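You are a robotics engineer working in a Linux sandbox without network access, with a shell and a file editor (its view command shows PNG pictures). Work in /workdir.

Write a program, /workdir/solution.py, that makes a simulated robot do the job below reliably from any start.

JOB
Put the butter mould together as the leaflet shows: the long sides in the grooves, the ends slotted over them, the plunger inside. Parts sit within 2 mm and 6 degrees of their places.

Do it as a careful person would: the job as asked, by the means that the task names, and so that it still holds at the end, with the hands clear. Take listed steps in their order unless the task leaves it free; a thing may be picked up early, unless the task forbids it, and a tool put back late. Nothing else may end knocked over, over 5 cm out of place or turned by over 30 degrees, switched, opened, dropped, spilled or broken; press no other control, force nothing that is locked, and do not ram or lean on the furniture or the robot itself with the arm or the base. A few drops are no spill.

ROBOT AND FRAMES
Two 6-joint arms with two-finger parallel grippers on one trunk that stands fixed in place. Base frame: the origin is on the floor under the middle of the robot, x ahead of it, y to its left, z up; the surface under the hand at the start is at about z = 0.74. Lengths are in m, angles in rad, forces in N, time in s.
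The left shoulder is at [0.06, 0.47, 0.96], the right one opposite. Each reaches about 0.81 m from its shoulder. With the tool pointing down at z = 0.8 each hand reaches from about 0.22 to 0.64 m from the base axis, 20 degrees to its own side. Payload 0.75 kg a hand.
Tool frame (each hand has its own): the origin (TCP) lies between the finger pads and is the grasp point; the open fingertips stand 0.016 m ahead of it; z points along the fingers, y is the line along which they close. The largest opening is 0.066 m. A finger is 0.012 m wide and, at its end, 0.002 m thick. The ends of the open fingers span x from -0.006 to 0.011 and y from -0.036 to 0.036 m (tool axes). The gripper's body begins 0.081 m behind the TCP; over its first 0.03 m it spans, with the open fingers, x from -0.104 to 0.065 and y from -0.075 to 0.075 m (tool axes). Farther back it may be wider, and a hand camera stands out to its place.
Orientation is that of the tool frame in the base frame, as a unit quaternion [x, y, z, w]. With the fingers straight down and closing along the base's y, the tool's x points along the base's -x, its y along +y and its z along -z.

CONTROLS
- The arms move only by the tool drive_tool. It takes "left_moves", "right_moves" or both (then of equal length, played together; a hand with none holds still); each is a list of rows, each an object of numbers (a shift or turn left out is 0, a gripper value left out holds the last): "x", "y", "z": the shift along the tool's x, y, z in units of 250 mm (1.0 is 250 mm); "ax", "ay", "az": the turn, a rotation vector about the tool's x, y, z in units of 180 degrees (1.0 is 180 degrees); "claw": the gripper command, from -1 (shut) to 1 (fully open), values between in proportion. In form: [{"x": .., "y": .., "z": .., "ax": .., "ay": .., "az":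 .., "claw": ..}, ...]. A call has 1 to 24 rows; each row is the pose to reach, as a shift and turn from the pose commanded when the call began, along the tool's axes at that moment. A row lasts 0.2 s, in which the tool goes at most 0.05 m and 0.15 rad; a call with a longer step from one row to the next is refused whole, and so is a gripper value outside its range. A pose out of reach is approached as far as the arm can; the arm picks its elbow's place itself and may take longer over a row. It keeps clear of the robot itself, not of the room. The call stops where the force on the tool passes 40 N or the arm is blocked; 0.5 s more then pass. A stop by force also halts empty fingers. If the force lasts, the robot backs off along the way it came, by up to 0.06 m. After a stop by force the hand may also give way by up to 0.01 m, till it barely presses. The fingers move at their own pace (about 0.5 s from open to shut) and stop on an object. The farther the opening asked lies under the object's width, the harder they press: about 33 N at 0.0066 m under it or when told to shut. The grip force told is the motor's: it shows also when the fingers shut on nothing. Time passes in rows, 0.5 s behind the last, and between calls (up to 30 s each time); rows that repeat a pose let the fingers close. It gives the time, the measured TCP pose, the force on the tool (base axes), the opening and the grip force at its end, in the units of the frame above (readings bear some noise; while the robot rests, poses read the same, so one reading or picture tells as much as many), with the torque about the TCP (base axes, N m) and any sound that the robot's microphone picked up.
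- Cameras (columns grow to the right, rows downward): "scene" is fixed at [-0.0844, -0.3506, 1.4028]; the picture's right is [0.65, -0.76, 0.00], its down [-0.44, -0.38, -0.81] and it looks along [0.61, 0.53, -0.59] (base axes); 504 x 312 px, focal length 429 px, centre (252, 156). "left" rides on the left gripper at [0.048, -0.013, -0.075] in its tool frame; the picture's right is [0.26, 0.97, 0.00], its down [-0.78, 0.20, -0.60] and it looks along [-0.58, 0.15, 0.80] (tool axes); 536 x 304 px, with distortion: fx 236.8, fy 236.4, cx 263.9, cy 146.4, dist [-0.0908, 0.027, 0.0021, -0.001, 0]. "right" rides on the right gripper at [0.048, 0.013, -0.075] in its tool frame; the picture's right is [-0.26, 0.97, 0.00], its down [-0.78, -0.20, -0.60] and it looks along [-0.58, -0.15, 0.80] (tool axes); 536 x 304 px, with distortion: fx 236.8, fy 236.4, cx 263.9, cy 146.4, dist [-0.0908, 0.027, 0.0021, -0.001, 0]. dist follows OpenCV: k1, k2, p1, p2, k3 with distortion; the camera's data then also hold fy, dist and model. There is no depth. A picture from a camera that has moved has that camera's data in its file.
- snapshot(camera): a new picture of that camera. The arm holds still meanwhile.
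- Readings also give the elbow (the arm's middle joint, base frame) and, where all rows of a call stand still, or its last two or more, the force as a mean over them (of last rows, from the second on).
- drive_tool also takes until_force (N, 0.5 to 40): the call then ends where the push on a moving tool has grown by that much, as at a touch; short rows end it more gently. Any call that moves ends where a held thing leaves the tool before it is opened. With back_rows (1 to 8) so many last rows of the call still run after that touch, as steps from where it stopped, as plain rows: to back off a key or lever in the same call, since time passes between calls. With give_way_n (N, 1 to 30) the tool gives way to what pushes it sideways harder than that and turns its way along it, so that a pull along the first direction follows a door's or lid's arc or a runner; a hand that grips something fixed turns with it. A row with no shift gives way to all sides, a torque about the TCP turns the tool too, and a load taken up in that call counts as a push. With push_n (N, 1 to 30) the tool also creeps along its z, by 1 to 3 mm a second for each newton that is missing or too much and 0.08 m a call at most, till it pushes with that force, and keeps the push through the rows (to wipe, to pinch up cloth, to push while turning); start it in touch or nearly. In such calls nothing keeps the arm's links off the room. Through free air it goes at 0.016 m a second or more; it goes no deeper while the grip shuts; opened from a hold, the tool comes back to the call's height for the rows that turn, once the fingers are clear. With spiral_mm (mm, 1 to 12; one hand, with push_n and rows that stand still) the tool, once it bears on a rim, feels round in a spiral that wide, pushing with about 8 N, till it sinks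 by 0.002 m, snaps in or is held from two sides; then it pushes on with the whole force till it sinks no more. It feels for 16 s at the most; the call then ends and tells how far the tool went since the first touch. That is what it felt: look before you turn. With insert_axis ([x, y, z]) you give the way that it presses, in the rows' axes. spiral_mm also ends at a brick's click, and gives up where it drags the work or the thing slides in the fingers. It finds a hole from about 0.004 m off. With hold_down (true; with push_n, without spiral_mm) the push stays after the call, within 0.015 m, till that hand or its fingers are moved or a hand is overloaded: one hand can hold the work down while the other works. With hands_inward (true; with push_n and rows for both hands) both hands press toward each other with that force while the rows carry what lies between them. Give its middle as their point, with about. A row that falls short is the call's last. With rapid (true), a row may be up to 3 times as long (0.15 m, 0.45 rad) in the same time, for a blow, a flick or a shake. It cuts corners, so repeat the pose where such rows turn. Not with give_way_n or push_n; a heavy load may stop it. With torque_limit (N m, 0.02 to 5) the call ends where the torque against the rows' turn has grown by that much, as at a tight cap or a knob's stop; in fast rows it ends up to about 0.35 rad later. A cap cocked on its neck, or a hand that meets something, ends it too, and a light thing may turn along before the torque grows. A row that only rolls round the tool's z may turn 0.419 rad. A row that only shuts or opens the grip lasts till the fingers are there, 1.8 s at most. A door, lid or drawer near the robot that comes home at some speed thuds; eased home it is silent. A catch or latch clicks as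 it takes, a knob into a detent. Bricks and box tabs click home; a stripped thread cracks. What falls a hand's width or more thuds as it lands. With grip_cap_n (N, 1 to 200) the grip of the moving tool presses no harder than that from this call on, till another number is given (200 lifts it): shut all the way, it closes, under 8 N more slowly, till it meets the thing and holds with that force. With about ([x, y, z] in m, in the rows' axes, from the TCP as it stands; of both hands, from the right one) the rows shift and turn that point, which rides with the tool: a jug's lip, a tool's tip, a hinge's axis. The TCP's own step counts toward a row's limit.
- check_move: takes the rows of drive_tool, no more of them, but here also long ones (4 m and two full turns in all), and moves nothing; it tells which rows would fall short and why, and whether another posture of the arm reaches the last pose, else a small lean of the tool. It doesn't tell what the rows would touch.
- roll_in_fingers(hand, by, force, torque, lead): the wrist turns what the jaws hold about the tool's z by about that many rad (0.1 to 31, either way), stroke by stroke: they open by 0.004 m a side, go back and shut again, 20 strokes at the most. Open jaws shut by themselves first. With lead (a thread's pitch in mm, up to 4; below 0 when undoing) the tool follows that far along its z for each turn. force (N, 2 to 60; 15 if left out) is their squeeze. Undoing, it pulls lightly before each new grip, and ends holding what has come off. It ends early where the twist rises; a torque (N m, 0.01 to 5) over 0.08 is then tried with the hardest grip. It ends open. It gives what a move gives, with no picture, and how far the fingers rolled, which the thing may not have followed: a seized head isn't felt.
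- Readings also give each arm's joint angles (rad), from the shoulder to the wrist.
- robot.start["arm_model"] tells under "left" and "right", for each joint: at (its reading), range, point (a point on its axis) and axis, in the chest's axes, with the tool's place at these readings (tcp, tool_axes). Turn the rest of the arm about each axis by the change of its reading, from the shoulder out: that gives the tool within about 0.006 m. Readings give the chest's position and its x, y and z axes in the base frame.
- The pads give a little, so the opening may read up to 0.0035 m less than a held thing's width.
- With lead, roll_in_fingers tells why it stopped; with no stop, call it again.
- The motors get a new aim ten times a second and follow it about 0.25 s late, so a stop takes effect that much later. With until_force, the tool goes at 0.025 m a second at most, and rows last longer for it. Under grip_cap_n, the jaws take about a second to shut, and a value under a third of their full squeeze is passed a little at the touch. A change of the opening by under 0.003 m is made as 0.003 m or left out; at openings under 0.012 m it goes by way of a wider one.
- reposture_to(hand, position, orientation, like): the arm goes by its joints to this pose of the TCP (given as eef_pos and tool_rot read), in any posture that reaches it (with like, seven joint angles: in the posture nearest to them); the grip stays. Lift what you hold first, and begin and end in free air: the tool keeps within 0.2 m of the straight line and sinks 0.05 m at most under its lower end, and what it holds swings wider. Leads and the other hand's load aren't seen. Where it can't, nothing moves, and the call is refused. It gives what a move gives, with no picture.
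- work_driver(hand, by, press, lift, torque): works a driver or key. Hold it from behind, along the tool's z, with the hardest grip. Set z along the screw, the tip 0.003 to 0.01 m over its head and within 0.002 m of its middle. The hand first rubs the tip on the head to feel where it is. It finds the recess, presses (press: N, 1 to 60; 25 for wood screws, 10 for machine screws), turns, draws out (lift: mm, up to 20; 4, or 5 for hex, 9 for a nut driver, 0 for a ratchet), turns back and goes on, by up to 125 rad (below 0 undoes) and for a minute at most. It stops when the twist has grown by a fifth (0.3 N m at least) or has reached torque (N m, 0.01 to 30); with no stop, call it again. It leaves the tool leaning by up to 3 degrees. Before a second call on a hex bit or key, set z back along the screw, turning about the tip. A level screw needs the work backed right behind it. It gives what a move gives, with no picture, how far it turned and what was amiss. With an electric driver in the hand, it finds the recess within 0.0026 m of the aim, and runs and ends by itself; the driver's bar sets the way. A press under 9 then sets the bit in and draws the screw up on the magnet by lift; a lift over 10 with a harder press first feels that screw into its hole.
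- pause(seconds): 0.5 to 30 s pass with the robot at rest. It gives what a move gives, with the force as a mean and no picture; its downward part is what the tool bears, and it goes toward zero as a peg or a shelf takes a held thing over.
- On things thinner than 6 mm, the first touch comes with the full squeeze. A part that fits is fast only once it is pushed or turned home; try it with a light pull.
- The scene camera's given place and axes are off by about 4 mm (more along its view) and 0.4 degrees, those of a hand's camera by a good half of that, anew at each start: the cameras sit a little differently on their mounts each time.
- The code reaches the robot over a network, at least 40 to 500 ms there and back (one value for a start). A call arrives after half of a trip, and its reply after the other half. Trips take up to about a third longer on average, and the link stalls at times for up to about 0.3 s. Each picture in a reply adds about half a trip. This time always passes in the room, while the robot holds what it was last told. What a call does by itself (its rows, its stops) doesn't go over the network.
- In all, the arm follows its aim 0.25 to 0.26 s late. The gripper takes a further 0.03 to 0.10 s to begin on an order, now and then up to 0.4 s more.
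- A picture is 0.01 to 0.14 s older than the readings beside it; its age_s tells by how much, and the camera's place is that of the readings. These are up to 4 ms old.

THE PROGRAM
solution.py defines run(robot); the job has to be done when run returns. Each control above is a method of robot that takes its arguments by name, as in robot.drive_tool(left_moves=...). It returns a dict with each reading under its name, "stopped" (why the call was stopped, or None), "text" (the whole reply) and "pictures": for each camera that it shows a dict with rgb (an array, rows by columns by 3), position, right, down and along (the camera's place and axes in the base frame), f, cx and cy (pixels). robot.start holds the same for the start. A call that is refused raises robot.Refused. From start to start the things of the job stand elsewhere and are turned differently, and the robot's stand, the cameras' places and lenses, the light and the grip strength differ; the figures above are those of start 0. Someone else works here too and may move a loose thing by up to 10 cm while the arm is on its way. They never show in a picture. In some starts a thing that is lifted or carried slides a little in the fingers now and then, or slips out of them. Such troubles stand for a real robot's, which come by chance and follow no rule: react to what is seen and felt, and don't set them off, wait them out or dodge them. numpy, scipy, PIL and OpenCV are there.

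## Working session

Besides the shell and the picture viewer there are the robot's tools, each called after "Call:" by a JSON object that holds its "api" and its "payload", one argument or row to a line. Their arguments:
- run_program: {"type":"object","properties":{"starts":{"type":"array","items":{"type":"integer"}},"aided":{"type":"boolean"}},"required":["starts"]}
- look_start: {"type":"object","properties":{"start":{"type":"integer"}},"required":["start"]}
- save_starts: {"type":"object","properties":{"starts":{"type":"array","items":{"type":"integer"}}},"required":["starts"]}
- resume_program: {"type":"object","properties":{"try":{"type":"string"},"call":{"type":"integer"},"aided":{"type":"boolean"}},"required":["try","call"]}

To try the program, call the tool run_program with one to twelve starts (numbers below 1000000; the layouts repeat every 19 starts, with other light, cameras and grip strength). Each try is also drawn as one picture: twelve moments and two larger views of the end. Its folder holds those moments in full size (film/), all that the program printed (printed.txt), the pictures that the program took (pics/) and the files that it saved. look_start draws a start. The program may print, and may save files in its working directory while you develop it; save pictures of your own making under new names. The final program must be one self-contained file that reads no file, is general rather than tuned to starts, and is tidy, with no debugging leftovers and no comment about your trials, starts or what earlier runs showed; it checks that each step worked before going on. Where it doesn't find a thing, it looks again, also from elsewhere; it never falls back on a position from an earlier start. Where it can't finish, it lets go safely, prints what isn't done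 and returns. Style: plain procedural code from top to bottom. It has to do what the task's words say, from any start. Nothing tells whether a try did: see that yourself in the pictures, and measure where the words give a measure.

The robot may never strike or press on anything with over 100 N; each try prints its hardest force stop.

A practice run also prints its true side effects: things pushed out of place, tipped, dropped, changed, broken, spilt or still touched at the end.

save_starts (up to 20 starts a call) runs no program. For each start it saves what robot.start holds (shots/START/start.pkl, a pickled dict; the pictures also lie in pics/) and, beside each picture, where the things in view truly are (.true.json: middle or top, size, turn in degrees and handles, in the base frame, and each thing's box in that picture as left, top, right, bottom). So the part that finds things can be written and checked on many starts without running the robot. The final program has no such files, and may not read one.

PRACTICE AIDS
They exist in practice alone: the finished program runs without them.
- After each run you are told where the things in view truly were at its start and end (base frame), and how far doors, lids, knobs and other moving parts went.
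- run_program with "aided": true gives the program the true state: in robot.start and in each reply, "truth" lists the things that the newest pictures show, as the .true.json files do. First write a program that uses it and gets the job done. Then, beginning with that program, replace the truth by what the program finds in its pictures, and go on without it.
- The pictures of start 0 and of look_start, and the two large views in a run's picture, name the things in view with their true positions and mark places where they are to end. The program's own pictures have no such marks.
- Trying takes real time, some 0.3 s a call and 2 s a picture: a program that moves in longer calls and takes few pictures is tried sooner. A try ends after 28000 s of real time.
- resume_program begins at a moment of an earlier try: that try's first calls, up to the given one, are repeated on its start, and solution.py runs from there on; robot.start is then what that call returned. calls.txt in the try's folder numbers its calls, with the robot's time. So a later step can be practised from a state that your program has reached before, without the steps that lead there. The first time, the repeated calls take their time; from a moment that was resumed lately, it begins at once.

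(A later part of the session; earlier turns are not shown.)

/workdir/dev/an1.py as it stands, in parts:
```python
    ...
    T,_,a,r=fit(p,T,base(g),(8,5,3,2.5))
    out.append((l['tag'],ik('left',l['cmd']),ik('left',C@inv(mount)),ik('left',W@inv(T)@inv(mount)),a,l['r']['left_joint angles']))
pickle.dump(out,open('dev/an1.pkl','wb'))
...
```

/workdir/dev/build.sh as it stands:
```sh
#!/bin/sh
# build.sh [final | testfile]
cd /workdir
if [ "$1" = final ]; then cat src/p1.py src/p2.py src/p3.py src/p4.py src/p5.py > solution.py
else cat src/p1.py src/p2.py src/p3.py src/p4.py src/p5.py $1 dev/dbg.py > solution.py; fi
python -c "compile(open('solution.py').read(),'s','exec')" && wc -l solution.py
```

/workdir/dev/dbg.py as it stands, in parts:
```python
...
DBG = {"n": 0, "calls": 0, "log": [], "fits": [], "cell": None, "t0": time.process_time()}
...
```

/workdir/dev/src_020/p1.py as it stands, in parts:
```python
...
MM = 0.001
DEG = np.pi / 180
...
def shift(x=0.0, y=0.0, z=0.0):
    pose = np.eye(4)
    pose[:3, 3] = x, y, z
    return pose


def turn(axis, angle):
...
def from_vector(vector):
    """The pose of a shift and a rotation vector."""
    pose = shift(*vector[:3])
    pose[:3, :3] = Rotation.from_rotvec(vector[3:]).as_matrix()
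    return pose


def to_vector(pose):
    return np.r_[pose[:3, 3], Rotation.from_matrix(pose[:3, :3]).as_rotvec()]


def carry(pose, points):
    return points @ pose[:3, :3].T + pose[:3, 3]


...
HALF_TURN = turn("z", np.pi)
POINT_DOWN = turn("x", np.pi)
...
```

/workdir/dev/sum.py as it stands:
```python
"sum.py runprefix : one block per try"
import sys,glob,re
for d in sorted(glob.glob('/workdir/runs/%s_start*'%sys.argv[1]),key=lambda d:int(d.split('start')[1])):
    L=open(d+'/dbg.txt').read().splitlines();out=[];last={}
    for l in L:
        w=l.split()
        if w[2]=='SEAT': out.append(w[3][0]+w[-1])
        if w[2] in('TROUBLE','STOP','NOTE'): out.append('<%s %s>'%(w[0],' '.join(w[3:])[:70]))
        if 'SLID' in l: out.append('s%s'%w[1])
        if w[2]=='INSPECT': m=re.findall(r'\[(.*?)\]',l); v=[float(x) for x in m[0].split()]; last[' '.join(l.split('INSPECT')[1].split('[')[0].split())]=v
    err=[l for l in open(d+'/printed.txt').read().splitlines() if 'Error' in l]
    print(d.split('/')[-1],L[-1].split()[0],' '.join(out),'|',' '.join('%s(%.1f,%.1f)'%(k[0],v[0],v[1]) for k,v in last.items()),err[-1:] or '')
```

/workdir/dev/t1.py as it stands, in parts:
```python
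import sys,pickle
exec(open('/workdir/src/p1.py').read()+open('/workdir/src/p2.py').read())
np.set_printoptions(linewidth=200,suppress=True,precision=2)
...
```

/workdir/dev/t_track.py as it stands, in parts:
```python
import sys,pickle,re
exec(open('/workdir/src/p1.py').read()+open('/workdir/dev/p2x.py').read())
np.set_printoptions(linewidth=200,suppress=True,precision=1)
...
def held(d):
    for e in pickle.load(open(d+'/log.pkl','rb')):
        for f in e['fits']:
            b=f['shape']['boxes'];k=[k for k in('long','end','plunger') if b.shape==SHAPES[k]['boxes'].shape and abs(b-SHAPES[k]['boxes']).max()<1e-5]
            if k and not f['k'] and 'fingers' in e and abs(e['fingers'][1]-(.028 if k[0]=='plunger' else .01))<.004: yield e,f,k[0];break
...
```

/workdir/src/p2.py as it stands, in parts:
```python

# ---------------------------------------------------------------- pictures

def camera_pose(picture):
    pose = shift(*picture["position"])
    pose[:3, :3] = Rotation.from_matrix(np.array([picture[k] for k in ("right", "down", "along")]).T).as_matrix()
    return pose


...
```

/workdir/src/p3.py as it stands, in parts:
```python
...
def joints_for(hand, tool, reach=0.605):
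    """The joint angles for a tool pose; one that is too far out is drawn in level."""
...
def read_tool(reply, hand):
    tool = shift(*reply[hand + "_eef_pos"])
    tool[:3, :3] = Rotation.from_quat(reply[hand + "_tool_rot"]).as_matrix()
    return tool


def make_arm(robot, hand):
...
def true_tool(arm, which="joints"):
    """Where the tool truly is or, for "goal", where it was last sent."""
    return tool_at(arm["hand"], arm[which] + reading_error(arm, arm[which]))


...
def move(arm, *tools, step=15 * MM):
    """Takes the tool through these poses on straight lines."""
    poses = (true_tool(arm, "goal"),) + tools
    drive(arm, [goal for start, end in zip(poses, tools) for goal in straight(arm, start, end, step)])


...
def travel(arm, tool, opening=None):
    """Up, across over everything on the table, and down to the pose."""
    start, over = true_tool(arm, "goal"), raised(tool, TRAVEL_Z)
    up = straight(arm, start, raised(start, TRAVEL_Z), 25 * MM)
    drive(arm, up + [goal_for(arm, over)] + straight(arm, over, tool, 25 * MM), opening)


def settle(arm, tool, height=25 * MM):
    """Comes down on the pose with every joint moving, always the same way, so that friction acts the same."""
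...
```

```bash
cd /workdir
python dev/sum.py 022 | cut -c1-700; grep -n "end rack" runs/022_start6/dbg.txt | head -24 | cut -c1-150; grep "VIEW plunger" runs/022_start11/dbg.txt | head -5
```

```text
022_start0 c277 sp10 sp12 l3.2 sp26 l0.8 e0.2 e0.7 p1.0 sp82 <c263 true up end 1 [-0.01 0.23 0. ]> | l(0.5,0.2) l(0.5,0.7) e(0.8,-0.6) e(0.3,-0.0) p(-0.5,1.1) 
022_start3 c209 sp7 l-0.4 sp18 l2.2 sp24 e25.4 sp47 e24.5 e0.4 <c204 stopped in row 4 (right hand): the held thing left the tool; the comma> <c204 the right arm was stopped: stopped in row 4 (right hand): the held thi> | l(-0.4,-0.3) l(-0.5,0.3) e(-0.0,-0.1) ['SystemError: dropped end 1']
022_start4 c29 <c28 stopped in row 4 (left hand): the held thing left the tool; the comman> <c28 the left arm was stopped: stopped in row 4 (left hand): the held thing> |  ['SystemError: dropped long 2']
022_start6 c326 sp7 l0.4 sp22 l-1.1 sp46 e0.0 <c156 the end rack has moved> <c177 the end rack has moved> <c198 the end rack has moved> <c219 the end rack has moved> <c246 the end rack has moved> <c271 the end rack has moved> <c294 the end rack has moved> <c315 the end rack has moved> | l(-0.1,-0.2) l(0.1,0.7) e(0.0,-0.7) 
022_start11 c462 l1.3 l0.3 sp32 e0.8 sp55 e1.9 sp71 sp80 p0.7 sp90 sp91 <c288 high plunger> <c295 the fingers missed the plunger> sp97 sp97 <c310 high plunger> <c317 the fingers missed the plunger> sp102 sp103 <c332 high plunger> <c339 the fingers missed the plunger> sp108 <c354 high plunger> <c361 the fingers missed the plunger> sp115 <c376 high plunger> <c383 the fingers missed the plunger> sp120 sp121 <c398 high plunger> <c405 the fingers missed the plunger> sp126 sp127 <c420 high plunger> <c429 the fingers missed the plunger> sp133 sp134 sp134 <c444 high plunger> <c451 the fingers missed the plunger> | l(-0.4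,-0.3) l(-1.3,-0.3) e(-0.4,-0.2) e(-0.1,1.6) p(-0.8,-0.5) 
022_start17 c721 l1.1 l0.6 sp36 sp37 sp37 e31.2 e24.9 e26.2 e24.8 e25.2 e24.8 e25.6 e32.8 <c370 the end 2 didn't go in> e37.0 <c421 the base has moved> e25.3 e21.7 e25.0 e20.7 sp211 sp225 p1.1 sp227 <c661 true up end 1 [0.83 0.91 0. ]> sp233 <c677 true up end 1 [1.21 0.69 0. ]> sp239 <c693 true up end 1 [1.18 0.66 0. ]> sp250 | l(-0.1,0.5) l(-0.3,0.9) e(0.5,-0.3) e(1.2,0.7) p(-1.4,-0.2) 
89:c87 p30 sight right end rack ok fits 1 m0.95 s192 z0.5 moved [0.6 0.5 0.0 | -0.00 -0.00 0.24]
91:c89 p31 sight right end rack ok fits 1 m0.98 s129 z0.3 moved [0.1 0.3 0.0 | -0.00 -0.00 -0.03]
92:c91 p32 sight right end rack ok fits 1 m0.95 s140 z0.9 moved [-0.6 -0.9 -0.0 | 0.00 -0.00 0.04]
166:c152 p50 sight left end rack ok fits 5 m0.60 s89 z0.1 moved [1.7 8.5 -0.0 | -0.00 -0.00 0.37]
168:c154 p51 sight left end rack ok fits 5 m0.56 s73 z0.7 moved [0.7 -0.2 -0.0 | 0.00 -0.00 -0.08]
169:c156 p52 sight left end rack FAILED fits 5 m0.45 s68 z3.5 moved [-0.0 0.0 0.0 | 0.00 -0.00 -0.00]
170:c156 p52 TROUBLE the end rack has moved
192:c173 p56 sight left end rack ok fits 5 m0.56 s88 z0.4 moved [0.7 0.1 -0.0 | -0.00 0.00 0.05]
194:c175 p57 sight left end rack ok fits 5 m0.58 s73 z0.4 moved [0.4 -0.2 0.0 | -0.00 -0.00 -0.03]
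195:c177 p58 sight left end rack FAILED fits 5 m0.44 s60 z2.7 moved [0.0 0.0 0.0 | 0.00 -0.00 -0.00]
196:c177 p58 TROUBLE the end rack has moved
218:c194 p62 sight left end rack ok fits 5 m0.57 s88 z0.4 moved [-0.5 0.2 0.0 | -0.00 0.00 0.16]
220:c196 p63 sight left end rack ok fits 5 m0.57 s74 z0.9 moved [0.7 -0.1 0.0 | -0.00 -0.00 -0.12]
221:c198 p64 sight left end rack FAILED fits 5 m0.48 s73 z2.6 moved [-0.0 0.0 0.0 | -0.00 0.00 -0.00]
222:c198 p64 TROUBLE the end rack has moved
244:c215 p68 sight left end rack ok fits 5 m0.55 s87 z0.3 moved [-0.5 0.0 -0.0 | -0.00 0.00 -0.05]
246:c217 p69 sight left end rack ok fits 5 m0.60 s75 z0.4 moved [0.2 -0.2 -0.0 | 0.00 -0.00 -0.05]
247:c219 p70 sight left end rack FAILED fits 5 m0.43 s65 z3.5 moved [0.0 0.0 0.0 | 0.00 -0.00 -0.00]
248:c219 p70 TROUBLE the end rack has moved
270:c236 p74 sight left end rack FAILED fits 5 m0.55 s87 z0.4 moved [0.0 0.0 0.0 | 0.00 -0.00 -0.00]
271:c238 p75 sight left end rack FAILED fits 5 m0.56 s67 z0.2 moved [0.0 0.0 0.0 | 0.00 -0.00 -0.00]
272:c240 p76 sight left end rack ok fits 5 m0.63 s83 z0.5 moved [0.2 -0.4 -0.0 | -0.00 0.00 0.04]
274:c242 p77 sight left end rack ok fits 5 m0.58 s73 z0.4 moved [0.1 0.1 0.0 | 0.00 0.00 -0.03]
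275:c244 p78 sight left end rack ok fits 5 m0.60 s100 z3.1 moved [1.3 1.7 0.0 | -0.02 -0.00 -0.16]
c286 p90 VIEW plunger 0.90 [ 0.26  1.52 45.87 -0.11  0.47 -0.46]
c288 p91 VIEW plunger 0.94 [-2.54 -0.06 47.21 -0.17  1.17 -0.33]
c308 p96 VIEW plunger 0.79 [-0.5   0.59 44.84 -0.04  0.01 -0.05]
c310 p97 VIEW plunger 0.93 [-2.18 -0.36 46.47 -0.07  0.48 -0.16]
c330 p102 VIEW plunger 0.92 [ 0.07  1.85 46.55 -0.19  0.23 -0.25]
```

```bash
cd /workdir; grep -n "HOVER\|DOWN\|SEAT\|LOOK\|END\|INSPECT" runs/022_start17/dbg.txt | cut -d: -f2- | cut -c1-100 | sed -n 14,75p
```

```text
c76 p29 HOVER 3 [ 0.76  0.57 10.39  0.19 -0.22  0.19]
c78 p30 HOVER 4 [-0.29  0.99  9.28  0.01 -0.09  0.23]
c80 p31 HOVER 5 [0.35 0.6  8.46 0.08 0.15 0.03]
c83 p32 HOVER 7 [-0.03  1.3  10.53  0.18  0.01 -0.07]
c85 p33 HOVER 8 [ 0.66  1.27  8.41  0.22 -0.15  0.2 ]
c87 p34 HOVER 9 [ 0.86  0.19  9.7  -0.03  0.19 -0.18]
c88 p34 DOWN 5.7 [-0.52 -0.36  6.47 -0.11  0.11 -0.25] [-0.43  0.  ]
c89 p34 DOWN 1.7 [-0.88 -0.32  2.77 -0.11  0.11 -0.22] [-0.17  0.  ]
c90 p34 DOWN -2.3 [-0.86 -0.13  0.54 -0.09  0.21 -0.21] [0.27 0.  ]
c91 p34 DOWN -6.3 [-0.68 -0.61  0.46 -0.21  0.23 -0.21] [0.7 0. ]
c93 p35 END [-0.79  0.07  0.63  0.08  0.3  -0.27]
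c93 p35 SEAT long 2 0.6
c100 p37 INSPECT long 1 [-0.37  0.26  0.28  0.04 -0.34  0.02] [-0.4 33.8 15.0 | 0.00 0.00 0.00]
c100 p37 INSPECT long 2 [-0.18  0.78  0.68  0.15 -0.56  0.18] [-0.2 -32.7 15.0 | 0.00 0.00 0.00]
c138 p50 HOVER 0 [ 1.38  1.96 55.02  0.16 -0.15  0.56]
c142 p51 HOVER 3 [ 0.15  0.99 55.83 -0.04 -0.16 -0.19]
c145 p52 HOVER 5 [ 0.75  1.85 53.17  0.19 -0.08  0.14]
c147 p53 HOVER 6 [ 0.16  0.89 55.82  0.05 -0.18  0.24]
c149 p54 HOVER 7 [-0.13  1.95 54.31  0.27  0.04  0.26]
c151 p55 HOVER 8 [ 0.11  0.82 53.78 -0.04 -0.18 -0.26]
c152 p55 DOWN 49.8 [-0.33  0.18 51.96 -0.12  0.09 -0.25] [ 0.   -0.41]
c153 p55 DOWN 45.8 [-0.43 -0.06 48.41 -0.22  0.18 -0.37] [ 0.   -0.41]
c154 p55 DOWN 41.8 [-0.34  0.03 45.02 -0.17  0.08 -0.34] [ 0.21 -0.41]
c155 p55 DOWN 37.8 [-0.01 -0.32 40.36 -0.2   0.08 -0.3 ] [ 0.21 -0.41]
c156 p55 DOWN 33.8 [-0.2  -0.32 36.89 -0.21  0.09 -0.37] [ 0.21 -0.41]
c157 p56 LOOK [-0.12  1.39 35.01 -0.1  -0.07 -0.36]
c158 p56 DOWN 30.6 [-1.09  0.11 33.08  0.06 -0.07 -0.37] [ 0.21 -1.11]
c159 p57 LOOK [-0.21  1.03 32.53  0.2  -0.33 -0.37]
c160 p57 DOWN 28.7 [-0.52  0.35 31.34  0.3  -0.35 -0.46] [ 0.21 -1.62]
c161 p58 LOOK [-0.25  0.84 31.06  0.31 -0.44 -0.35]
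c162 p58 DOWN 27.2 [-1.36 -0.74 31.5   0.11 -0.06 -0.43] [ 0.21 -2.04]
c164 p59 END [-0.01 -0.01 31.21  0.13 -0.55 -0.38]
c164 p59 SEAT end 2 31.2
c168 p61 HOVER 0 [ 0.47  1.19 56.6  -0.2  -0.33  0.02]
c170 p62 HOVER 1 [-0.27  1.8  55.63  0.09 -0.28 -0.26]
c172 p63 HOVER 2 [ 0.38  1.52 54.97  0.05 -0.2  -0.  ]
c174 p64 HOVER 3 [-0.7   0.32 55.46 -0.2  -0.14 -0.16]
c175 p64 DOWN 51.5 [-0.99  0.98 52.03 -0.02  0.3  -0.09] [0.35 0.  ]
c176 p64 DOWN 47.5 [ 0.64  1.84 48.02  0.39 -0.1  -0.33] [ 0.85 -0.49]
c177 p64 DOWN 43.5 [-0.06  0.39 43.07  0.53 -0.12 -0.31] [ 0.53 -1.41]
c178 p64 DOWN 39.5 [-1.04 -0.73 39.31  0.22  0.1  -0.27] [ 0.53 -1.41]
c179 p64 DOWN 35.5 [-0.52 -0.31 36.29  0.22  0.26 -0.22] [ 1.05 -1.05]
c180 p65 LOOK [-0.04  1.08 35.31  0.31 -0.   -0.18]
c181 p65 DOWN 33.2 [-0.17  0.62 33.24  0.45  0.08 -0.2 ] [ 1.05 -1.59]
c182 p66 LOOK [-0.04  1.47 32.61  0.45 -0.09 -0.14]
c183 p66 DOWN 31.3 [-0.03  0.45 32.88  0.45  0.03 -0.16] [ 1.05 -2.33]
c184 p67 LOOK [-0.04  1.25 32.32  0.46 -0.1  -0.23]
c185 p67 DOWN 29.4 [-0.87 -0.68 30.63  0.44  0.03 -0.16] [ 1.05 -2.95]
c186 p68 LOOK [-0.59 -0.1  30.4   0.43 -0.08 -0.22]
c187 p68 DOWN 25.2 [-0.65 -1.35 28.03  0.2   0.31 -0.09] [ 1.34 -2.95]
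c188 p68 DOWN 21.2 [-0.37 -1.41 25.58  0.12  0.4   0.35] [ 1.66 -2.28]
c190 p69 END [-0.14  0.38 24.86  0.29  0.17  0.31]
c190 p69 SEAT end 2 24.9
c194 p71 HOVER 0 [ 1.01  0.15 56.04  0.05 -0.28  0.15]
c197 p72 HOVER 2 [ 0.93  1.24 51.36  0.32 -0.27 -0.04]
c199 p73 HOVER 3 [ 0.13  1.1  57.83 -0.31 -0.12 -0.08]
c202 p74 HOVER 5 [-0.77  0.35 57.11  0.19 -0.05  0.13]
c203 p74 DOWN 53.1 [-0.49  0.04 53.72  0.18  0.21  0.05] [0.38 0.  ]
c204 p74 DOWN 49.1 [ 0.25  0.44 47.3   0.13  0.22  0.12] [0.63 0.  ]
c205 p74 DOWN 45.1 [-0.16 -0.1  44.02  0.12  0.21  0.14] [ 0.63 -0.22]
c206 p74 DOWN 41.1 [-0.38 -0.17 41.15  0.1   0.21  0.1 ] [ 0.63 -0.22]
c207 p74 DOWN 37.1 [-0.32 -0.26 37.61  0.01  0.31  0.14] [ 0.63 -0.22]
```

```bash
cd /workdir; sed -n 176,186p runs/022_start17/calls.txt | cut -c1-260; grep -n "^c18[0-6] " runs/022_start17/dbg.txt | cut -c1-170; python - <<'EOF'
import pickle
L=pickle.load(open('runs/022_start17/log.pkl','rb'))
for e in L:
    if e['n'] in (65,66,67,68): p=e['picture'];print({k:v for k,v in p.items() if k not in('rgb','dist')})
EOF
```

```text
176 346.4 s drive_tool
177 347.5 s drive_tool
178 348.7 s drive_tool
179 349.9 s drive_tool
180 350.1 s snapshot
181 351.3 s drive_tool
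182 351.6 s snapshot
183 352.8 s drive_tool
184 353.1 s snapshot
185 354.2 s drive_tool
186 354.5 s snapshot
178:c180 p65 sight left base ok fits 1 m0.93 s132 z1.1 moved [0.0 0.1 0.0 | -0.00 -0.00 0.01]
179:c180 p65 part end 2 ok e0.96 s65 moved [-0.1 -0.1 0.1 | -0.05 0.03 0.07] true-est [-1. -1.  1.] tilt 1
180:c180 p65 LOOK [-0.04  1.08 35.31  0.31 -0.   -0.18]
181:c181 p65 DOWN 33.2 [-0.17  0.62 33.24  0.45  0.08 -0.2 ] [ 1.05 -1.59]
182:c182 p66 sight left base ok fits 1 m0.92 s134 z0.4 moved [0.0 0.0 0.0 | -0.00 0.00 -0.01]
183:c182 p66 part end 2 ok e0.96 s66 moved [-0.1 -0.1 0.1 | -0.07 0.03 0.08] true-est [-1. -0.  1.] tilt 1
184:c182 p66 LOOK [-0.04  1.47 32.61  0.45 -0.09 -0.14]
185:c183 p66 DOWN 31.3 [-0.03  0.45 32.88  0.45  0.03 -0.16] [ 1.05 -2.33]
186:c184 p67 sight left base ok fits 1 m0.93 s132 z0.1 moved [-0.0 0.0 0.0 | 0.00 0.00 -0.00]
187:c184 p67 part end 2 ok e0.96 s65 moved [-0.1 -0.1 0.1 | -0.08 0.04 0.08] true-est [-1. -0.  1.] tilt 1
188:c184 p67 LOOK [-0.04  1.25 32.32  0.46 -0.1  -0.23]
189:c185 p67 DOWN 29.4 [-0.87 -0.68 30.63  0.44  0.03 -0.16] [ 1.05 -2.95]
190:c186 p68 sight left base ok fits 1 m0.91 s121 z0.2 moved [-0.0 0.0 0.0 | -0.00 0.00 -0.00]
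191:c186 p68 part end 2 ok e0.96 s64 moved [-0.1 -0.1 0.1 | -0.06 0.03 0.09] true-est [-2. -0.  1.] tilt 1
192:c186 p68 LOOK [-0.59 -0.1  30.4   0.43 -0.08 -0.22]
{'position': array([0.5128, 0.2656, 0.9086]), 'right': array([0.8314, 0.5535, 0.0485]), 'down': array([ 0.4421, -0.7118,  0.5458]), 'along': array([ 0.3367, -0.4324, -0.8365]), 'f': 236.8, 'cx': 263.9, 'cy': 146.4, 'fy': 236.4, 'model': 'radial', 'age_s': 0.095}
{'position': array([0.5128, 0.2653, 0.9061]), 'right': array([0.8316, 0.5534, 0.0461]), 'down': array([ 0.4433, -0.7117,  0.545 ]), 'along': array([ 0.3345, -0.4327, -0.8372]), 'f': 236.8, 'cx': 263.9, 'cy': 146.4, 'fy': 236.4, 'model': 'radial', 'age_s': 0.1}
{'position': array([0.5131, 0.2654, 0.9058]), 'right': array([0.8325, 0.5521, 0.0459]), 'down': array([ 0.4423, -0.7124,  0.5449]), 'along': array([ 0.3336, -0.4333, -0.8373]), 'f': 236.8, 'cx': 263.9, 'cy': 146.4, 'fy': 236.4, 'model': 'radial', 'age_s': 0.082}
{'position': array([0.5144, 0.2654, 0.9039]), 'right': array([0.8326, 0.5519, 0.0461]), 'down': array([ 0.442 , -0.7124,  0.5452]), 'along': array([ 0.3337, -0.4336, -0.8371]), 'f': 236.8, 'cx': 263.9, 'cy': 146.4, 'fy': 236.4, 'model': 'radial', 'age_s': 0.101}
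```

```bash
cd /workdir; python dev/ov.py runs/022_start17 2 1.3 55 58 68 69
```

```text
(no output)
```

View /workdir/dev/z1.png

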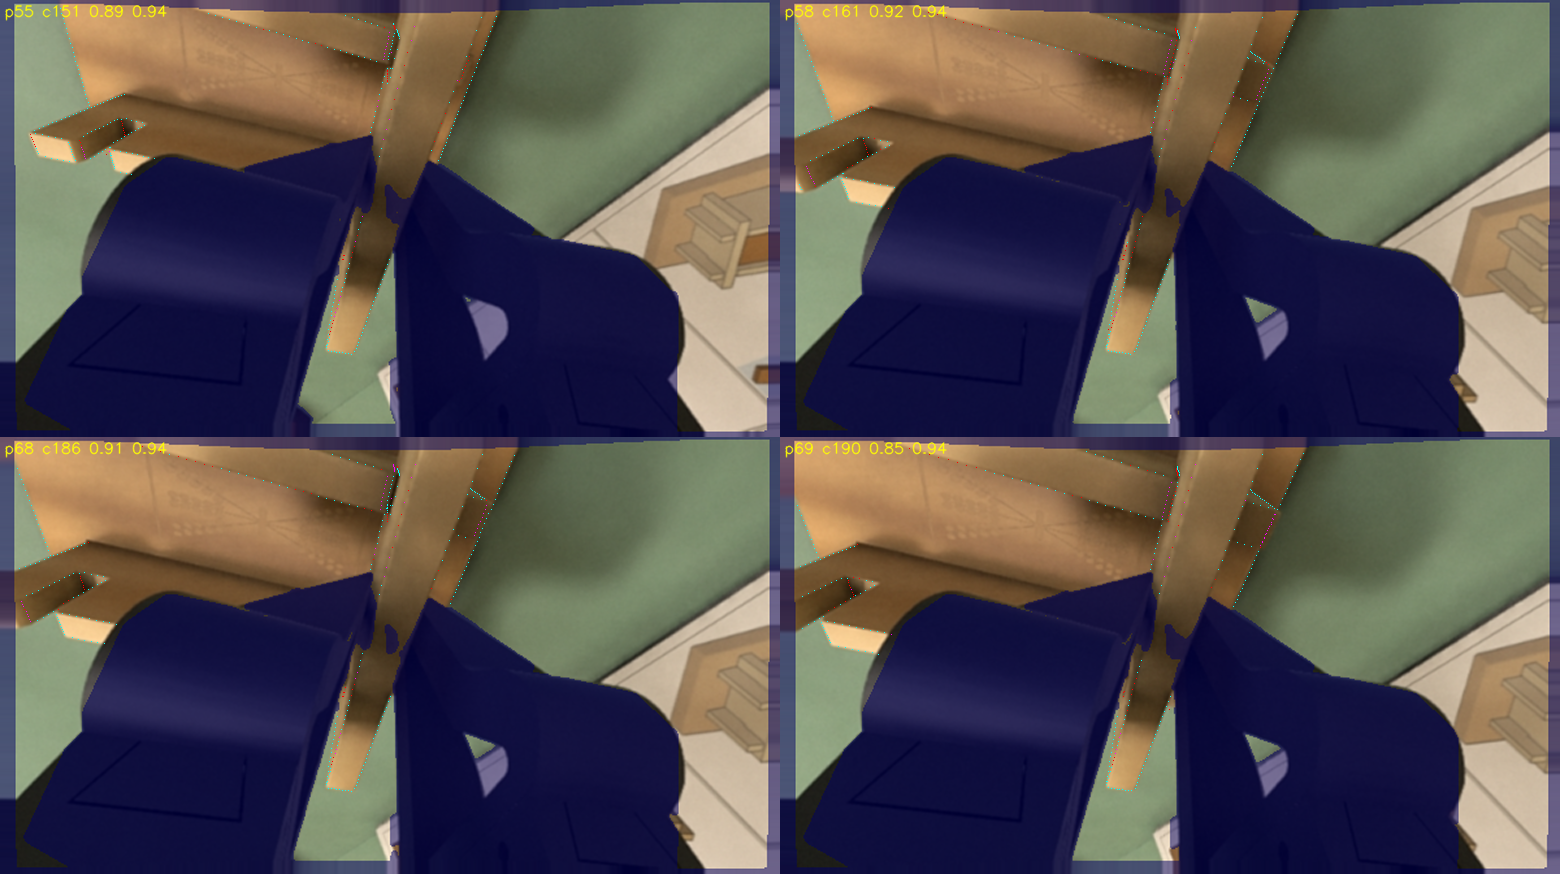

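```bash
cd /workdir; cat > dev/t_mount.py <<'EOF'
import pickle
exec(open('/workdir/src/p1.py').read()+open('/workdir/src/p2.py').read()+open('/workdir/src/p3.py').read())
np.set_printoptions(linewidth=200,suppress=True,precision=2)
for hand in('left','right'):
  M=[]
  for s in range(19):
    S=pickle.load(open('shots/%d/start.pkl'%s,'rb'))
    m=inv(read_tool(S,hand))@camera_pose(S['pictures'][hand]);M.append(m)
    jc=joints_for(hand,read_tool(S,hand))
    if hand=='left': print(s,to_vector(m)/np.repeat([MM,DEG],3),S[hand+'_eef_pos'],S[hand+'_tool_rot'],S['pictures'][hand]['f'])
  V=np.array([to_vector(m)/np.repeat([MM,DEG],3) for m in M]);print(hand,V.mean(0),V.std(0))
print([k for k in S]); print(S['left_joint angles'])
EOF
python dev/t_mount.py
```

```text
0 [ 47.46 -12.23 -75.53 -31.16 -24.02  72.42] [0.367, 0.1994, 0.9759] [0.002, 1.0, 0.007, -0.008] 236.8
1 [ 48.5  -12.73 -75.76 -31.19 -23.96  72.35] [0.3533, 0.6814, 0.99] [-0.001, 1.0, -0.008, -0.011] 236.8
2 [ 47.61 -13.18 -75.56 -31.19 -23.96  72.44] [0.3225, 0.1453, 1.0053] [0.002, 1.0, 0.008, -0.007] 236.8
3 [ 47.36 -11.82 -75.81 -31.03 -24.07  72.33] [0.2803, 0.0724, 1.0829] [0.002, 1.0, 0.011, -0.006] 236.8
4 [ 47.22 -12.83 -75.38 -31.25 -24.15  72.42] [0.3349, 0.7053, 0.993] [-0.002, 1.0, -0.008, -0.011] 236.8
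5 [ 46.95 -12.73 -75.58 -31.11 -23.89  72.43] [0.3441, 0.6934, 0.9859] [-0.001, 1.0, -0.008, -0.01] 236.8
6 [ 48.42 -12.59 -75.65 -31.03 -24.09  72.55] [0.4395, 0.3551, 0.9866] [0.0, 1.0, 0.004, -0.01] 236.8
7 [ 48.11 -12.23 -75.46 -31.11 -24.02  72.38] [0.3387, 0.0988, 1.0328] [0.002, 1.0, 0.009, -0.007] 236.8
8 [ 47.39 -12.43 -75.63 -31.24 -24.06  72.51] [0.368, 0.1991, 1.0311] [0.001, 1.0, 0.007, -0.008] 236.8
9 [ 47.02 -12.67 -75.62 -31.24 -24.05  72.5 ] [0.3987, 0.2375, 1.0266] [0.002, 1.0, 0.006, -0.009] 236.8
10 [ 48.1  -13.03 -75.66 -31.09 -23.92  72.52] [0.3578, 0.6767, 1.0388] [-0.001, 1.0, -0.008, -0.011] 236.8
11 [ 47.92 -11.67 -75.93 -31.18 -23.93  72.29] [0.3938, 0.1368, 0.9536] [0.002, 1.0, 0.008, -0.007] 236.8
12 [ 48.13 -12.83 -75.58 -31.18 -24.    72.41] [0.3155, 0.1611, 1.0256] [0.001, 1.0, 0.009, -0.007] 236.8
13 [ 47.45 -11.93 -75.83 -31.18 -24.01  72.44] [0.367, 0.1999, 0.9852] [0.001, 1.0, 0.007, -0.009] 236.8
14 [ 48.01 -12.43 -75.62 -31.17 -24.    72.47] [0.3122, 0.166, 1.0531] [0.002, 1.0, 0.007, -0.007] 236.8
15 [ 47.18 -12.28 -75.52 -31.2  -24.    72.45] [0.3667, 0.6622, 1.0144] [-0.002, 1.0, -0.007, -0.012] 236.8
16 [ 47.36 -13.33 -75.58 -31.2  -23.98  72.37] [0.349, 0.6867, 0.9781] [-0.001, 1.0, -0.008, -0.012] 236.8
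17 [ 48.34 -12.33 -75.86 -31.24 -24.02  72.46] [0.3213, 0.1491, 1.012] [0.001, 1.0, 0.009, -0.007] 236.8
18 [ 48.2  -12.28 -75.69 -31.12 -24.01  72.39] [0.4168, 0.7649, 0.9985] [-0.003, 1.0, -0.007, -0.01] 236.8
left [ 47.72 -12.5  -75.65 -31.16 -24.01  72.43] [0.49 0.43 0.14 0.06 0.06 0.06]
right [ 47.72  12.56 -75.   -25.69 -33.37 100.81] [0.73 0.54 0.28 0.06 0.08 0.05]
['stopped', 'text', 'clock', 'left_eef_pos', 'left_tool_rot', 'left_wrist_force', 'left_moment', 'left_grip_width', 'left_finger_force', 'left_joint angles', 'left_elbow', 'right_eef_pos', 'right_tool_rot', 'right_wrist_force', 'right_moment', 'right_grip_width', 'right_finger_force', 'right_joint angles', 'right_elbow', 'chest position', 'chest axes', 'pictures', 'arm_model']
[-0.689, 0.387, 0.0, 1.241, -0.002, 1.539, -0.684]
```

```bash
cd /workdir; cat > dev/e8.py <<'EOF'
def run(robot):
    arm = make_arm(robot, "left"); rng = np.random.default_rng(0); out = []
    for c in ((0.44, 0.19, 0.9), (0.5, 0.5, 0.95), (0.35, 0.1, 0.9)):
        tool = shift(*c) @ turn("z", -0.5) @ HALF_TURN @ POINT_DOWN
        travel(arm, tool)
        for i in range(8):
            if i % 4 == 0: settle(arm, tool)
            else: move(arm, shift(*rng.normal(0, .7 * MM, 2), -4 * MM) @ true_tool(arm, "goal"), step=2.5 * MM)
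            r1 = DBG["reply"]; p1 = robot.snapshot(camera="left")["pictures"]["left"]
            r2 = robot.pause(seconds=1); p2 = robot.snapshot(camera="left")["pictures"]["left"]
            out.append((read_tool(r1, "left"), r1["left_joint angles"], camera_pose(p1), read_tool(r2, "left"), r2["left_joint angles"], camera_pose(p2)))
    pickle.dump((out, arm["mount"]), open("probe.pkl", "wb"))
EOF
dev/build.sh dev/e8.py
```

```text
1500 solution.py
```

Call:
{"api": "run_program", "payload": {
  "starts": [17],
  "aided": true
}}

```text
start 17: the program ran to its end; ended at 114 s after 99 calls; force stops 0; side effects: none; picture: runs/023_start17/film.png
truly, at the start (base frame, m): butter mould base middle [0.526, 0.188, 0.751], turned 21.0 degrees; long mould side middle [0.462, 0.578, 0.778], turned 40.0 degrees; short mould end middle [0.677, -0.193, 0.774], turned -34.0 degrees; long mould side middle [0.498, 0.534, 0.778], turned 40.0 degrees; short mould end middle [0.646, -0.239, 0.774], turned -34.0 degrees; butter mould plunger middle [0.608, 0.454, 0.783], turned 87.0 degrees; burnt flame crown middle [0.46, -0.64, 0.747], turned -90.0 degrees; knurled brass nut middle [0.46, -0.55, 0.746], turned -90.0 degrees; pan support middle [0.6, -0.56, 0.759], turned -90.0 degrees
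truly, at the end (base frame, m): butter mould base middle [0.526, 0.188, 0.751], turned 21.0 degrees; long mould side middle [0.462, 0.578, 0.778], turned 40.0 degrees; short mould end middle [0.677, -0.193, 0.774], turned -34.0 degrees; long mould side middle [0.498, 0.534, 0.778], turned 40.0 degrees; short mould end middle [0.646, -0.239, 0.774], turned -34.0 degrees; butter mould plunger middle [0.608, 0.454, 0.783], turned 87.0 degrees; burnt flame crown middle [0.46, -0.64, 0.747], turned -90.0 degrees; knurled brass nut middle [0.46, -0.55, 0.746], turned -90.0 degrees; pan support middle [0.6, -0.56, 0.759], turned -90.0 degrees
cpu 1 s, pictures 48
```

```bash
cd /workdir; cat > dev/t_q.py <<'EOF'
import pickle
exec(open('/workdir/src/p1.py').read()+open('/workdir/src/p2.py').read()+open('/workdir/src/p3.py').read())
np.set_printoptions(linewidth=220,suppress=True,precision=1,sign=' ')
out,m0=pickle.load(open('runs/023_start17/probe.pkl','rb'))
U=np.repeat([MM,DEG/10],3)
M=from_vector(np.array([47.72,-12.55,-75,-31.16,-24.01,72.43])*np.repeat([MM,DEG],3))
for t1,j1,c1,t2,j2,c2 in out:
    a=joints_for('left',t2);b=joints_for('left',c2@inv(M))
    print('reply1->2',(t2-t1)[:3,3]/MM,'cam1->2',(c2-c1)[:3,3]/MM,'cam-reply',((c2@inv(M))-t2)[:3,3]/MM,'dq mrad',(b-a)*1000,'| canon-read',(a-np.array(j2)[[0,1,3,4,5,6]])*1000)
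EOF
python dev/t_q.py
```

```text
reply1->2 [-0.3  0.  -0.5] cam1->2 [-0.3  0.  -0.5] cam-reply [-0.7  0.4  0.6] dq mrad [-0.9 -2.1  1.6  1.6  2.2 -1.6] | canon-read [-1267.9   195.3  -194.2    -6.     -1.5  -273.6]
reply1->2 [-0.3  0.  -0.5] cam1->2 [-0.3  0.  -0.5] cam-reply [-0.7  0.3  0.5] dq mrad [-1.5 -2.9  2.9  2.8  0.4 -2.3] | canon-read [-1267.6   196.5  -196.8    -6.8    -0.1  -275.5]
reply1->2 [-0.2  0.2 -0.5] cam1->2 [-0.1  0.2 -0.4] cam-reply [-0.4  0.5  0.5] dq mrad [-0.4 -1.7  1.1  1.9  1.7 -1. ] | canon-read [-1268.4   194.7  -195.6    -6.     -0.4  -276.6]
reply1->2 [-0.5  0.4 -0.6] cam1->2 [-0.2  0.1 -0.5] cam-reply [-0.4  0.4  0.7] dq mrad [-0.5 -1.6  0.3  1.7  2.7 -1.2] | canon-read [-1268.    194.2  -194.2    -6.     -1.3  -276.1]
reply1->2 [-0.3  0.2 -0.5] cam1->2 [-0.2  0.1 -0.3] cam-reply [-0.5  0.5  0.6] dq mrad [-0.4 -1.9  1.1  2.   2.4 -0.6] | canon-read [-1273.4   195.6  -195.9   -19.8    -1.6  -263. ]
reply1->2 [-0.4  0.3 -0.6] cam1->2 [ 0.   0.2 -0.4] cam-reply [-0.5  0.4  0.6] dq mrad [-1.4 -2.7  2.1  3.5  0.9 -1.8] | canon-read [-1266.5   194.7  -195.9   -21.9    -0.4  -244.9]
reply1->2 [-0.5  0.2 -0.8] cam1->2 [-0.3  0.1 -0.5] cam-reply [-0.2  0.4  0.7] dq mrad [-0.4 -1.  -1.1  2.2  4.  -0.6] | canon-read [-1267.    194.   -193.3   -20.4    -4.   -245.8]
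reply1->2 [-0.2 -0.1 -0.6] cam1->2 [-0.2  0.  -0.5] cam-reply [-0.6  0.2  0.5] dq mrad [-1.6 -2.4  2.1  3.   0.5 -3.1] | canon-read [-1266.8   195.5  -197.8   -21.2     0.9  -247.3]
reply1->2 [-0.3 -0.2 -0.5] cam1->2 [-0.2 -0.2 -0.4] cam-reply [-0.5 -0.2  0.8] dq mrad [-1.1 -2.3  0.9  1.7  1.6 -1.3] | canon-read [ 150.1  195.8 -195.6  -29.    -0.9 1164.9]
reply1->2 [-0.2 -0.2  0. ] cam1->2 [-0.3 -0.2  0. ] cam-reply [-0.6  0.4  0.7] dq mrad [-0.7 -2.8  1.6  3.7  1.  -2.9] | canon-read [ 147.1  195.6 -196.5  -33.    -1.1 1160.6]
reply1->2 [-0.3 -0.2 -0.5] cam1->2 [-0.2 -0.2 -0.4] cam-reply [-0.9  0.2  0.6] dq mrad [-1.  -3.   2.4  3.6  1.3 -1.9] | canon-read [ 146.2  194.9 -194.6  -33.1   -2.3 1158.2]
reply1->2 [-0.3 -0.2 -0.5] cam1->2 [-0.2 -0.2 -0.5] cam-reply [-0.7  0.1  0.5] dq mrad [-0.6 -2.4  1.7  2.2  1.2 -1. ] | canon-read [ 144.1  194.7 -193.9  -31.9   -1.4 1156.9]
reply1->2 [-0.2 -0.1 -0.4] cam1->2 [-0.1 -0.1 -0.4] cam-reply [-0.5  0.2  0.4] dq mrad [-1.1 -2.   1.5  3.4  0.5 -2.4] | canon-read [ 136.5  195.4 -194.9  -29.1   -1.2 1145.5]
reply1->2 [-0.3  0.2 -0.5] cam1->2 [-0.2  0.2 -0.5] cam-reply [-0.8  0.4  0.4] dq mrad [ 0.1 -3.8  4.4  2.2 -1.8 -0.9] | canon-read [ 136.7  196.6 -198.   -27.8    1.1 1151.4]
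reply1->2 [-0.3  0.3 -0.7] cam1->2 [-0.2  0.2 -0.4] cam-reply [-0.6  0.2  0.5] dq mrad [-0.5 -3.4  3.3  2.2 -1.2 -1. ] | canon-read [ 140.9  195.6 -195.4  -27.8    1.6 1155.8]
reply1->2 [-0.3  0.1 -0.5] cam1->2 [-0.4  0.2 -1.1] cam-reply [-0.6  0.4  0.1] dq mrad [-0.  -2.   2.8  2.3 -0.7 -1.1] | canon-read [ 143.3  195.7 -195.5  -27.9    0.5 1156.4]
reply1->2 [-0.4  0.1 -0.5] cam1->2 [-0.3  0.1 -0.5] cam-reply [-0.8  0.3  0.4] dq mrad [-1.6 -0.8 -0.2  1.6  4.  -3.7] | canon-read [-1812.5   193.4  -195.     34.     -2.6  -814.6]
reply1->2 [ 0.   0.2 -0.5] cam1->2 [ 0.   0.1 -0.4] cam-reply [-0.5  0.6  0.7] dq mrad [-0.5 -1.8  0.7  1.2  3.3 -2.7] | canon-read [-1813.4   195.9  -195.9    33.5    -1.4  -815.8]
reply1->2 [-0.5  0.2 -0.8] cam1->2 [-0.3  0.1 -0.4] cam-reply [-0.6  0.3  0.4] dq mrad [-1.6 -1.9  1.6  2.5  1.4 -4. ] | canon-read [-1815.6   195.4  -195.7    31.9    -0.3  -815.6]
reply1->2 [-0.6  0.  -0.7] cam1->2 [-0.3  0.1 -0.5] cam-reply [-0.5  0.6  0.6] dq mrad [-1.1 -1.3  0.1  2.6  3.9 -1.6] | canon-read [-1818.1   194.7  -194.3    31.6    -2.8  -821.1]
reply1->2 [-0.4  0.1 -0.5] cam1->2 [-0.3  0.1 -0.4] cam-reply [-0.6  0.5  0.8] dq mrad [-1.6 -2.   0.5  3.   3.5 -2.9] | canon-read [-1811.6   195.   -196.2    13.5    -1.1  -813.7]
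reply1->2 [-0.2  0.  -0.4] cam1->2 [-0.3 -0.1 -0.4] cam-reply [-0.7  0.4  0.9] dq mrad [-1.1 -1.9 -0.1  1.1  4.5 -1.1] | canon-read [-1816.5   194.9  -194.5    15.2    -2.5  -822.2]
reply1->2 [-0.5  0.1 -0.9] cam1->2 [-0.3  0.1 -0.5] cam-reply [-0.6  0.3  0.6] dq mrad [-1.7 -2.   1.1  3.   2.1 -1.8] | canon-read [-1817.6   195.9  -195.7    13.6    -0.6  -821.7]
reply1->2 [-0.2  0.4 -0.8] cam1->2 [-0.2 -0.2 -0.6] cam-reply [-0.7  0.1  0.6] dq mrad [-1.4 -2.6  2.1  0.8  0.1 -0.8] | canon-read [-1818.    195.7  -196.2    15.7     0.2  -823. ]
```

```bash
cd /workdir; cat > dev/t_bias.py <<'EOF'
import sys,pickle,re
exec(open('/workdir/dev/t_track.py').read().split("if __name__")[0])
N={"long":"long mould side","end":"short mould end","plunger":"butter mould plunger"};H={"long":.03,"end":.0263,"plunger":.043}
for d in sys.argv[1:]:
    groups=[];last=-9;lastk=None
    for e,f,k in held(d):
        if e['n']-last>3 or k!=lastk: groups.append([k,e['n'],[]])
        last=e['n'];lastk=k
        b=[g for g in e['fits'] if abs(g['shape']['boxes'][0,1,0]-.095)<1e-4]
        T=e.get('truth') or []
        if isinstance(T,dict): T=T['things']
        tb=[t for t in T if t['name']=='butter mould base'];tp=[t for t in T if t['name']==N[k]]
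        if not b or not tb or not tp: continue
        rel=inv(b[0]['fit']['pose'])@f['guess'];c=carry(rel,np.array([0,0,H[k]]))
        if c[2]>.13: continue
        B=shift(*tb[0]['centre'])@turn('z',tb[0]['yaw']*DEG if 'yaw' in tb[0] else tb[0]['turn']*DEG)@shift(z=-.011)
        cam=camera_pose(e['picture'])
        if (cam@b[0]['fit']['pose'])[:3,0]@B[:3,0]<0: B=B@HALF_TURN
        t=min((carry(inv(B),np.array(t['centre'])) for t in tp),key=lambda t:norm(t-c))
        tool=inv(b[0]['fit']['pose'])@e['fingers'][0]
        ax=np.array([tool[:3,0]*[1,1,0],-tool[:3,1]*[1,1,0],[0,0,1]])
        groups[-1][2].append(ax@(t-c)/MM)
    for k,n,v in groups:
        if len(v)>1: v=np.array(v);print(d[5:],k,'p%d'%n,'n',len(v),'true-est (tool x, -tool y, up)',np.median(v,0),'sd',v.std(0))
EOF
python - <<'EOF'
import pickle
L=pickle.load(open('/workdir/runs/022_start17/log.pkl','rb'))
print([t for t in L[60]['truth'] if 'base' in t['name'] or 'end' in t['name']])
EOF
```

```text
[{'name': 'butter mould base', 'centre': [0.492, 0.208, 0.751], 'size': [0.19, 0.135, 0.022], 'yaw': 21.0, 'tilt': 0, 'foot_top_z': [0.74, 0.762]}, {'name': 'short mould end', 'centre': [0.677, -0.193, 0.774], 'size': [0.112, 0.01, 0.053], 'yaw': -34.0, 'tilt': 0, 'foot_top_z': [0.748, 0.801]}, {'name': 'short mould end', 'centre': [0.541, 0.227, 0.821], 'size': [0.112, 0.01, 0.053], 'yaw': 111.0, 'tilt': 1, 'foot_top_z': [0.793, 0.848]}]
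```

```bash
cd /workdir; python dev/t_bias.py runs/022_start{0,3,6,11,17}; python dev/ov.py runs/022_start17 2 1.3 49 69r 78r 90r
```

```text
022_start0 long p6 n 6 true-est (tool x, -tool y, up) [  6.3  -0.8 -17.6] sd [ 4.1  2.  13.2]
022_start0 long p22 n 10 true-est (tool x, -tool y, up) [ 0.8  0.4 -0.9] sd [0.4 0.5 1.6]
022_start0 end p43 n 7 true-est (tool x, -tool y, up) [0.5 1.2 0.6] sd [0.6 0.3 0.4]
022_start0 end p62 n 6 true-est (tool x, -tool y, up) [-0.4  0.2 -0.9] sd [0.4 0.4 0.4]
022_start0 plunger p75 n 4 true-est (tool x, -tool y, up) [ 0.5 -0.3 -0.7] sd [0.5 0.3 0.6]
022_start3 long p6 n 5 true-est (tool x, -tool y, up) [-0.8 -1.9  0.4] sd [0.4 0.6 1.7]
022_start3 long p17 n 6 true-est (tool x, -tool y, up) [-0.6  0.3 -0.5] sd [0.4 0.7 0.7]
022_start3 end p35 n 16 true-est (tool x, -tool y, up) [-0.2  1.9  0.6] sd [0.5 0.6 0.4]
022_start6 long p6 n 9 true-est (tool x, -tool y, up) [ 0.8  1.1 -0.6] sd [0.5 0.2 2.1]
022_start6 long p21 n 6 true-est (tool x, -tool y, up) [ 1.1 -0.7  0.9] sd [0.3 0.3 0.9]
022_start6 end p38 n 8 true-est (tool x, -tool y, up) [ 0.8  2.9 -5.9] sd [0.2 0.7 2.8]
022_start11 long p9 n 4 true-est (tool x, -tool y, up) [ 0.8  0.3 -1.3] sd [0.5 0.2 0.3]
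022_start11 long p19 n 7 true-est (tool x, -tool y, up) [ 0.6 -1.  -0.4] sd [0.2 0.3 0.3]
022_start11 end p37 n 7 true-est (tool x, -tool y, up) [1.  1.7 0.5] sd [0.3 0.7 0.3]
022_start11 end p60 n 8 true-est (tool x, -tool y, up) [-0.5  0.8 -1.4] sd [0.4 0.3 0.2]
022_start11 plunger p77 n 10 true-est (tool x, -tool y, up) [ 0.5  0.3 -0.8] sd [0.3 0.2 1. ]
022_start17 long p10 n 8 true-est (tool x, -tool y, up) [-0.1  1.2 -1.2] sd [0.5 0.5 0.3]
022_start17 long p24 n 11 true-est (tool x, -tool y, up) [-0.  -0.9 -0.5] sd [0.3 0.4 0.4]
022_start17 end p47 n 116 true-est (tool x, -tool y, up) [0.1 2.3 1.4] sd [0.6 0.6 0.4]
022_start17 end p186 n 22 true-est (tool x, -tool y, up) [-0.7  0.2 -1.3] sd [0.3 0.6 0.2]
022_start17 plunger p217 n 6 true-est (tool x, -tool y, up) [-0.5  0.4 -1.2] sd [0.2 0.4 3.4]
```

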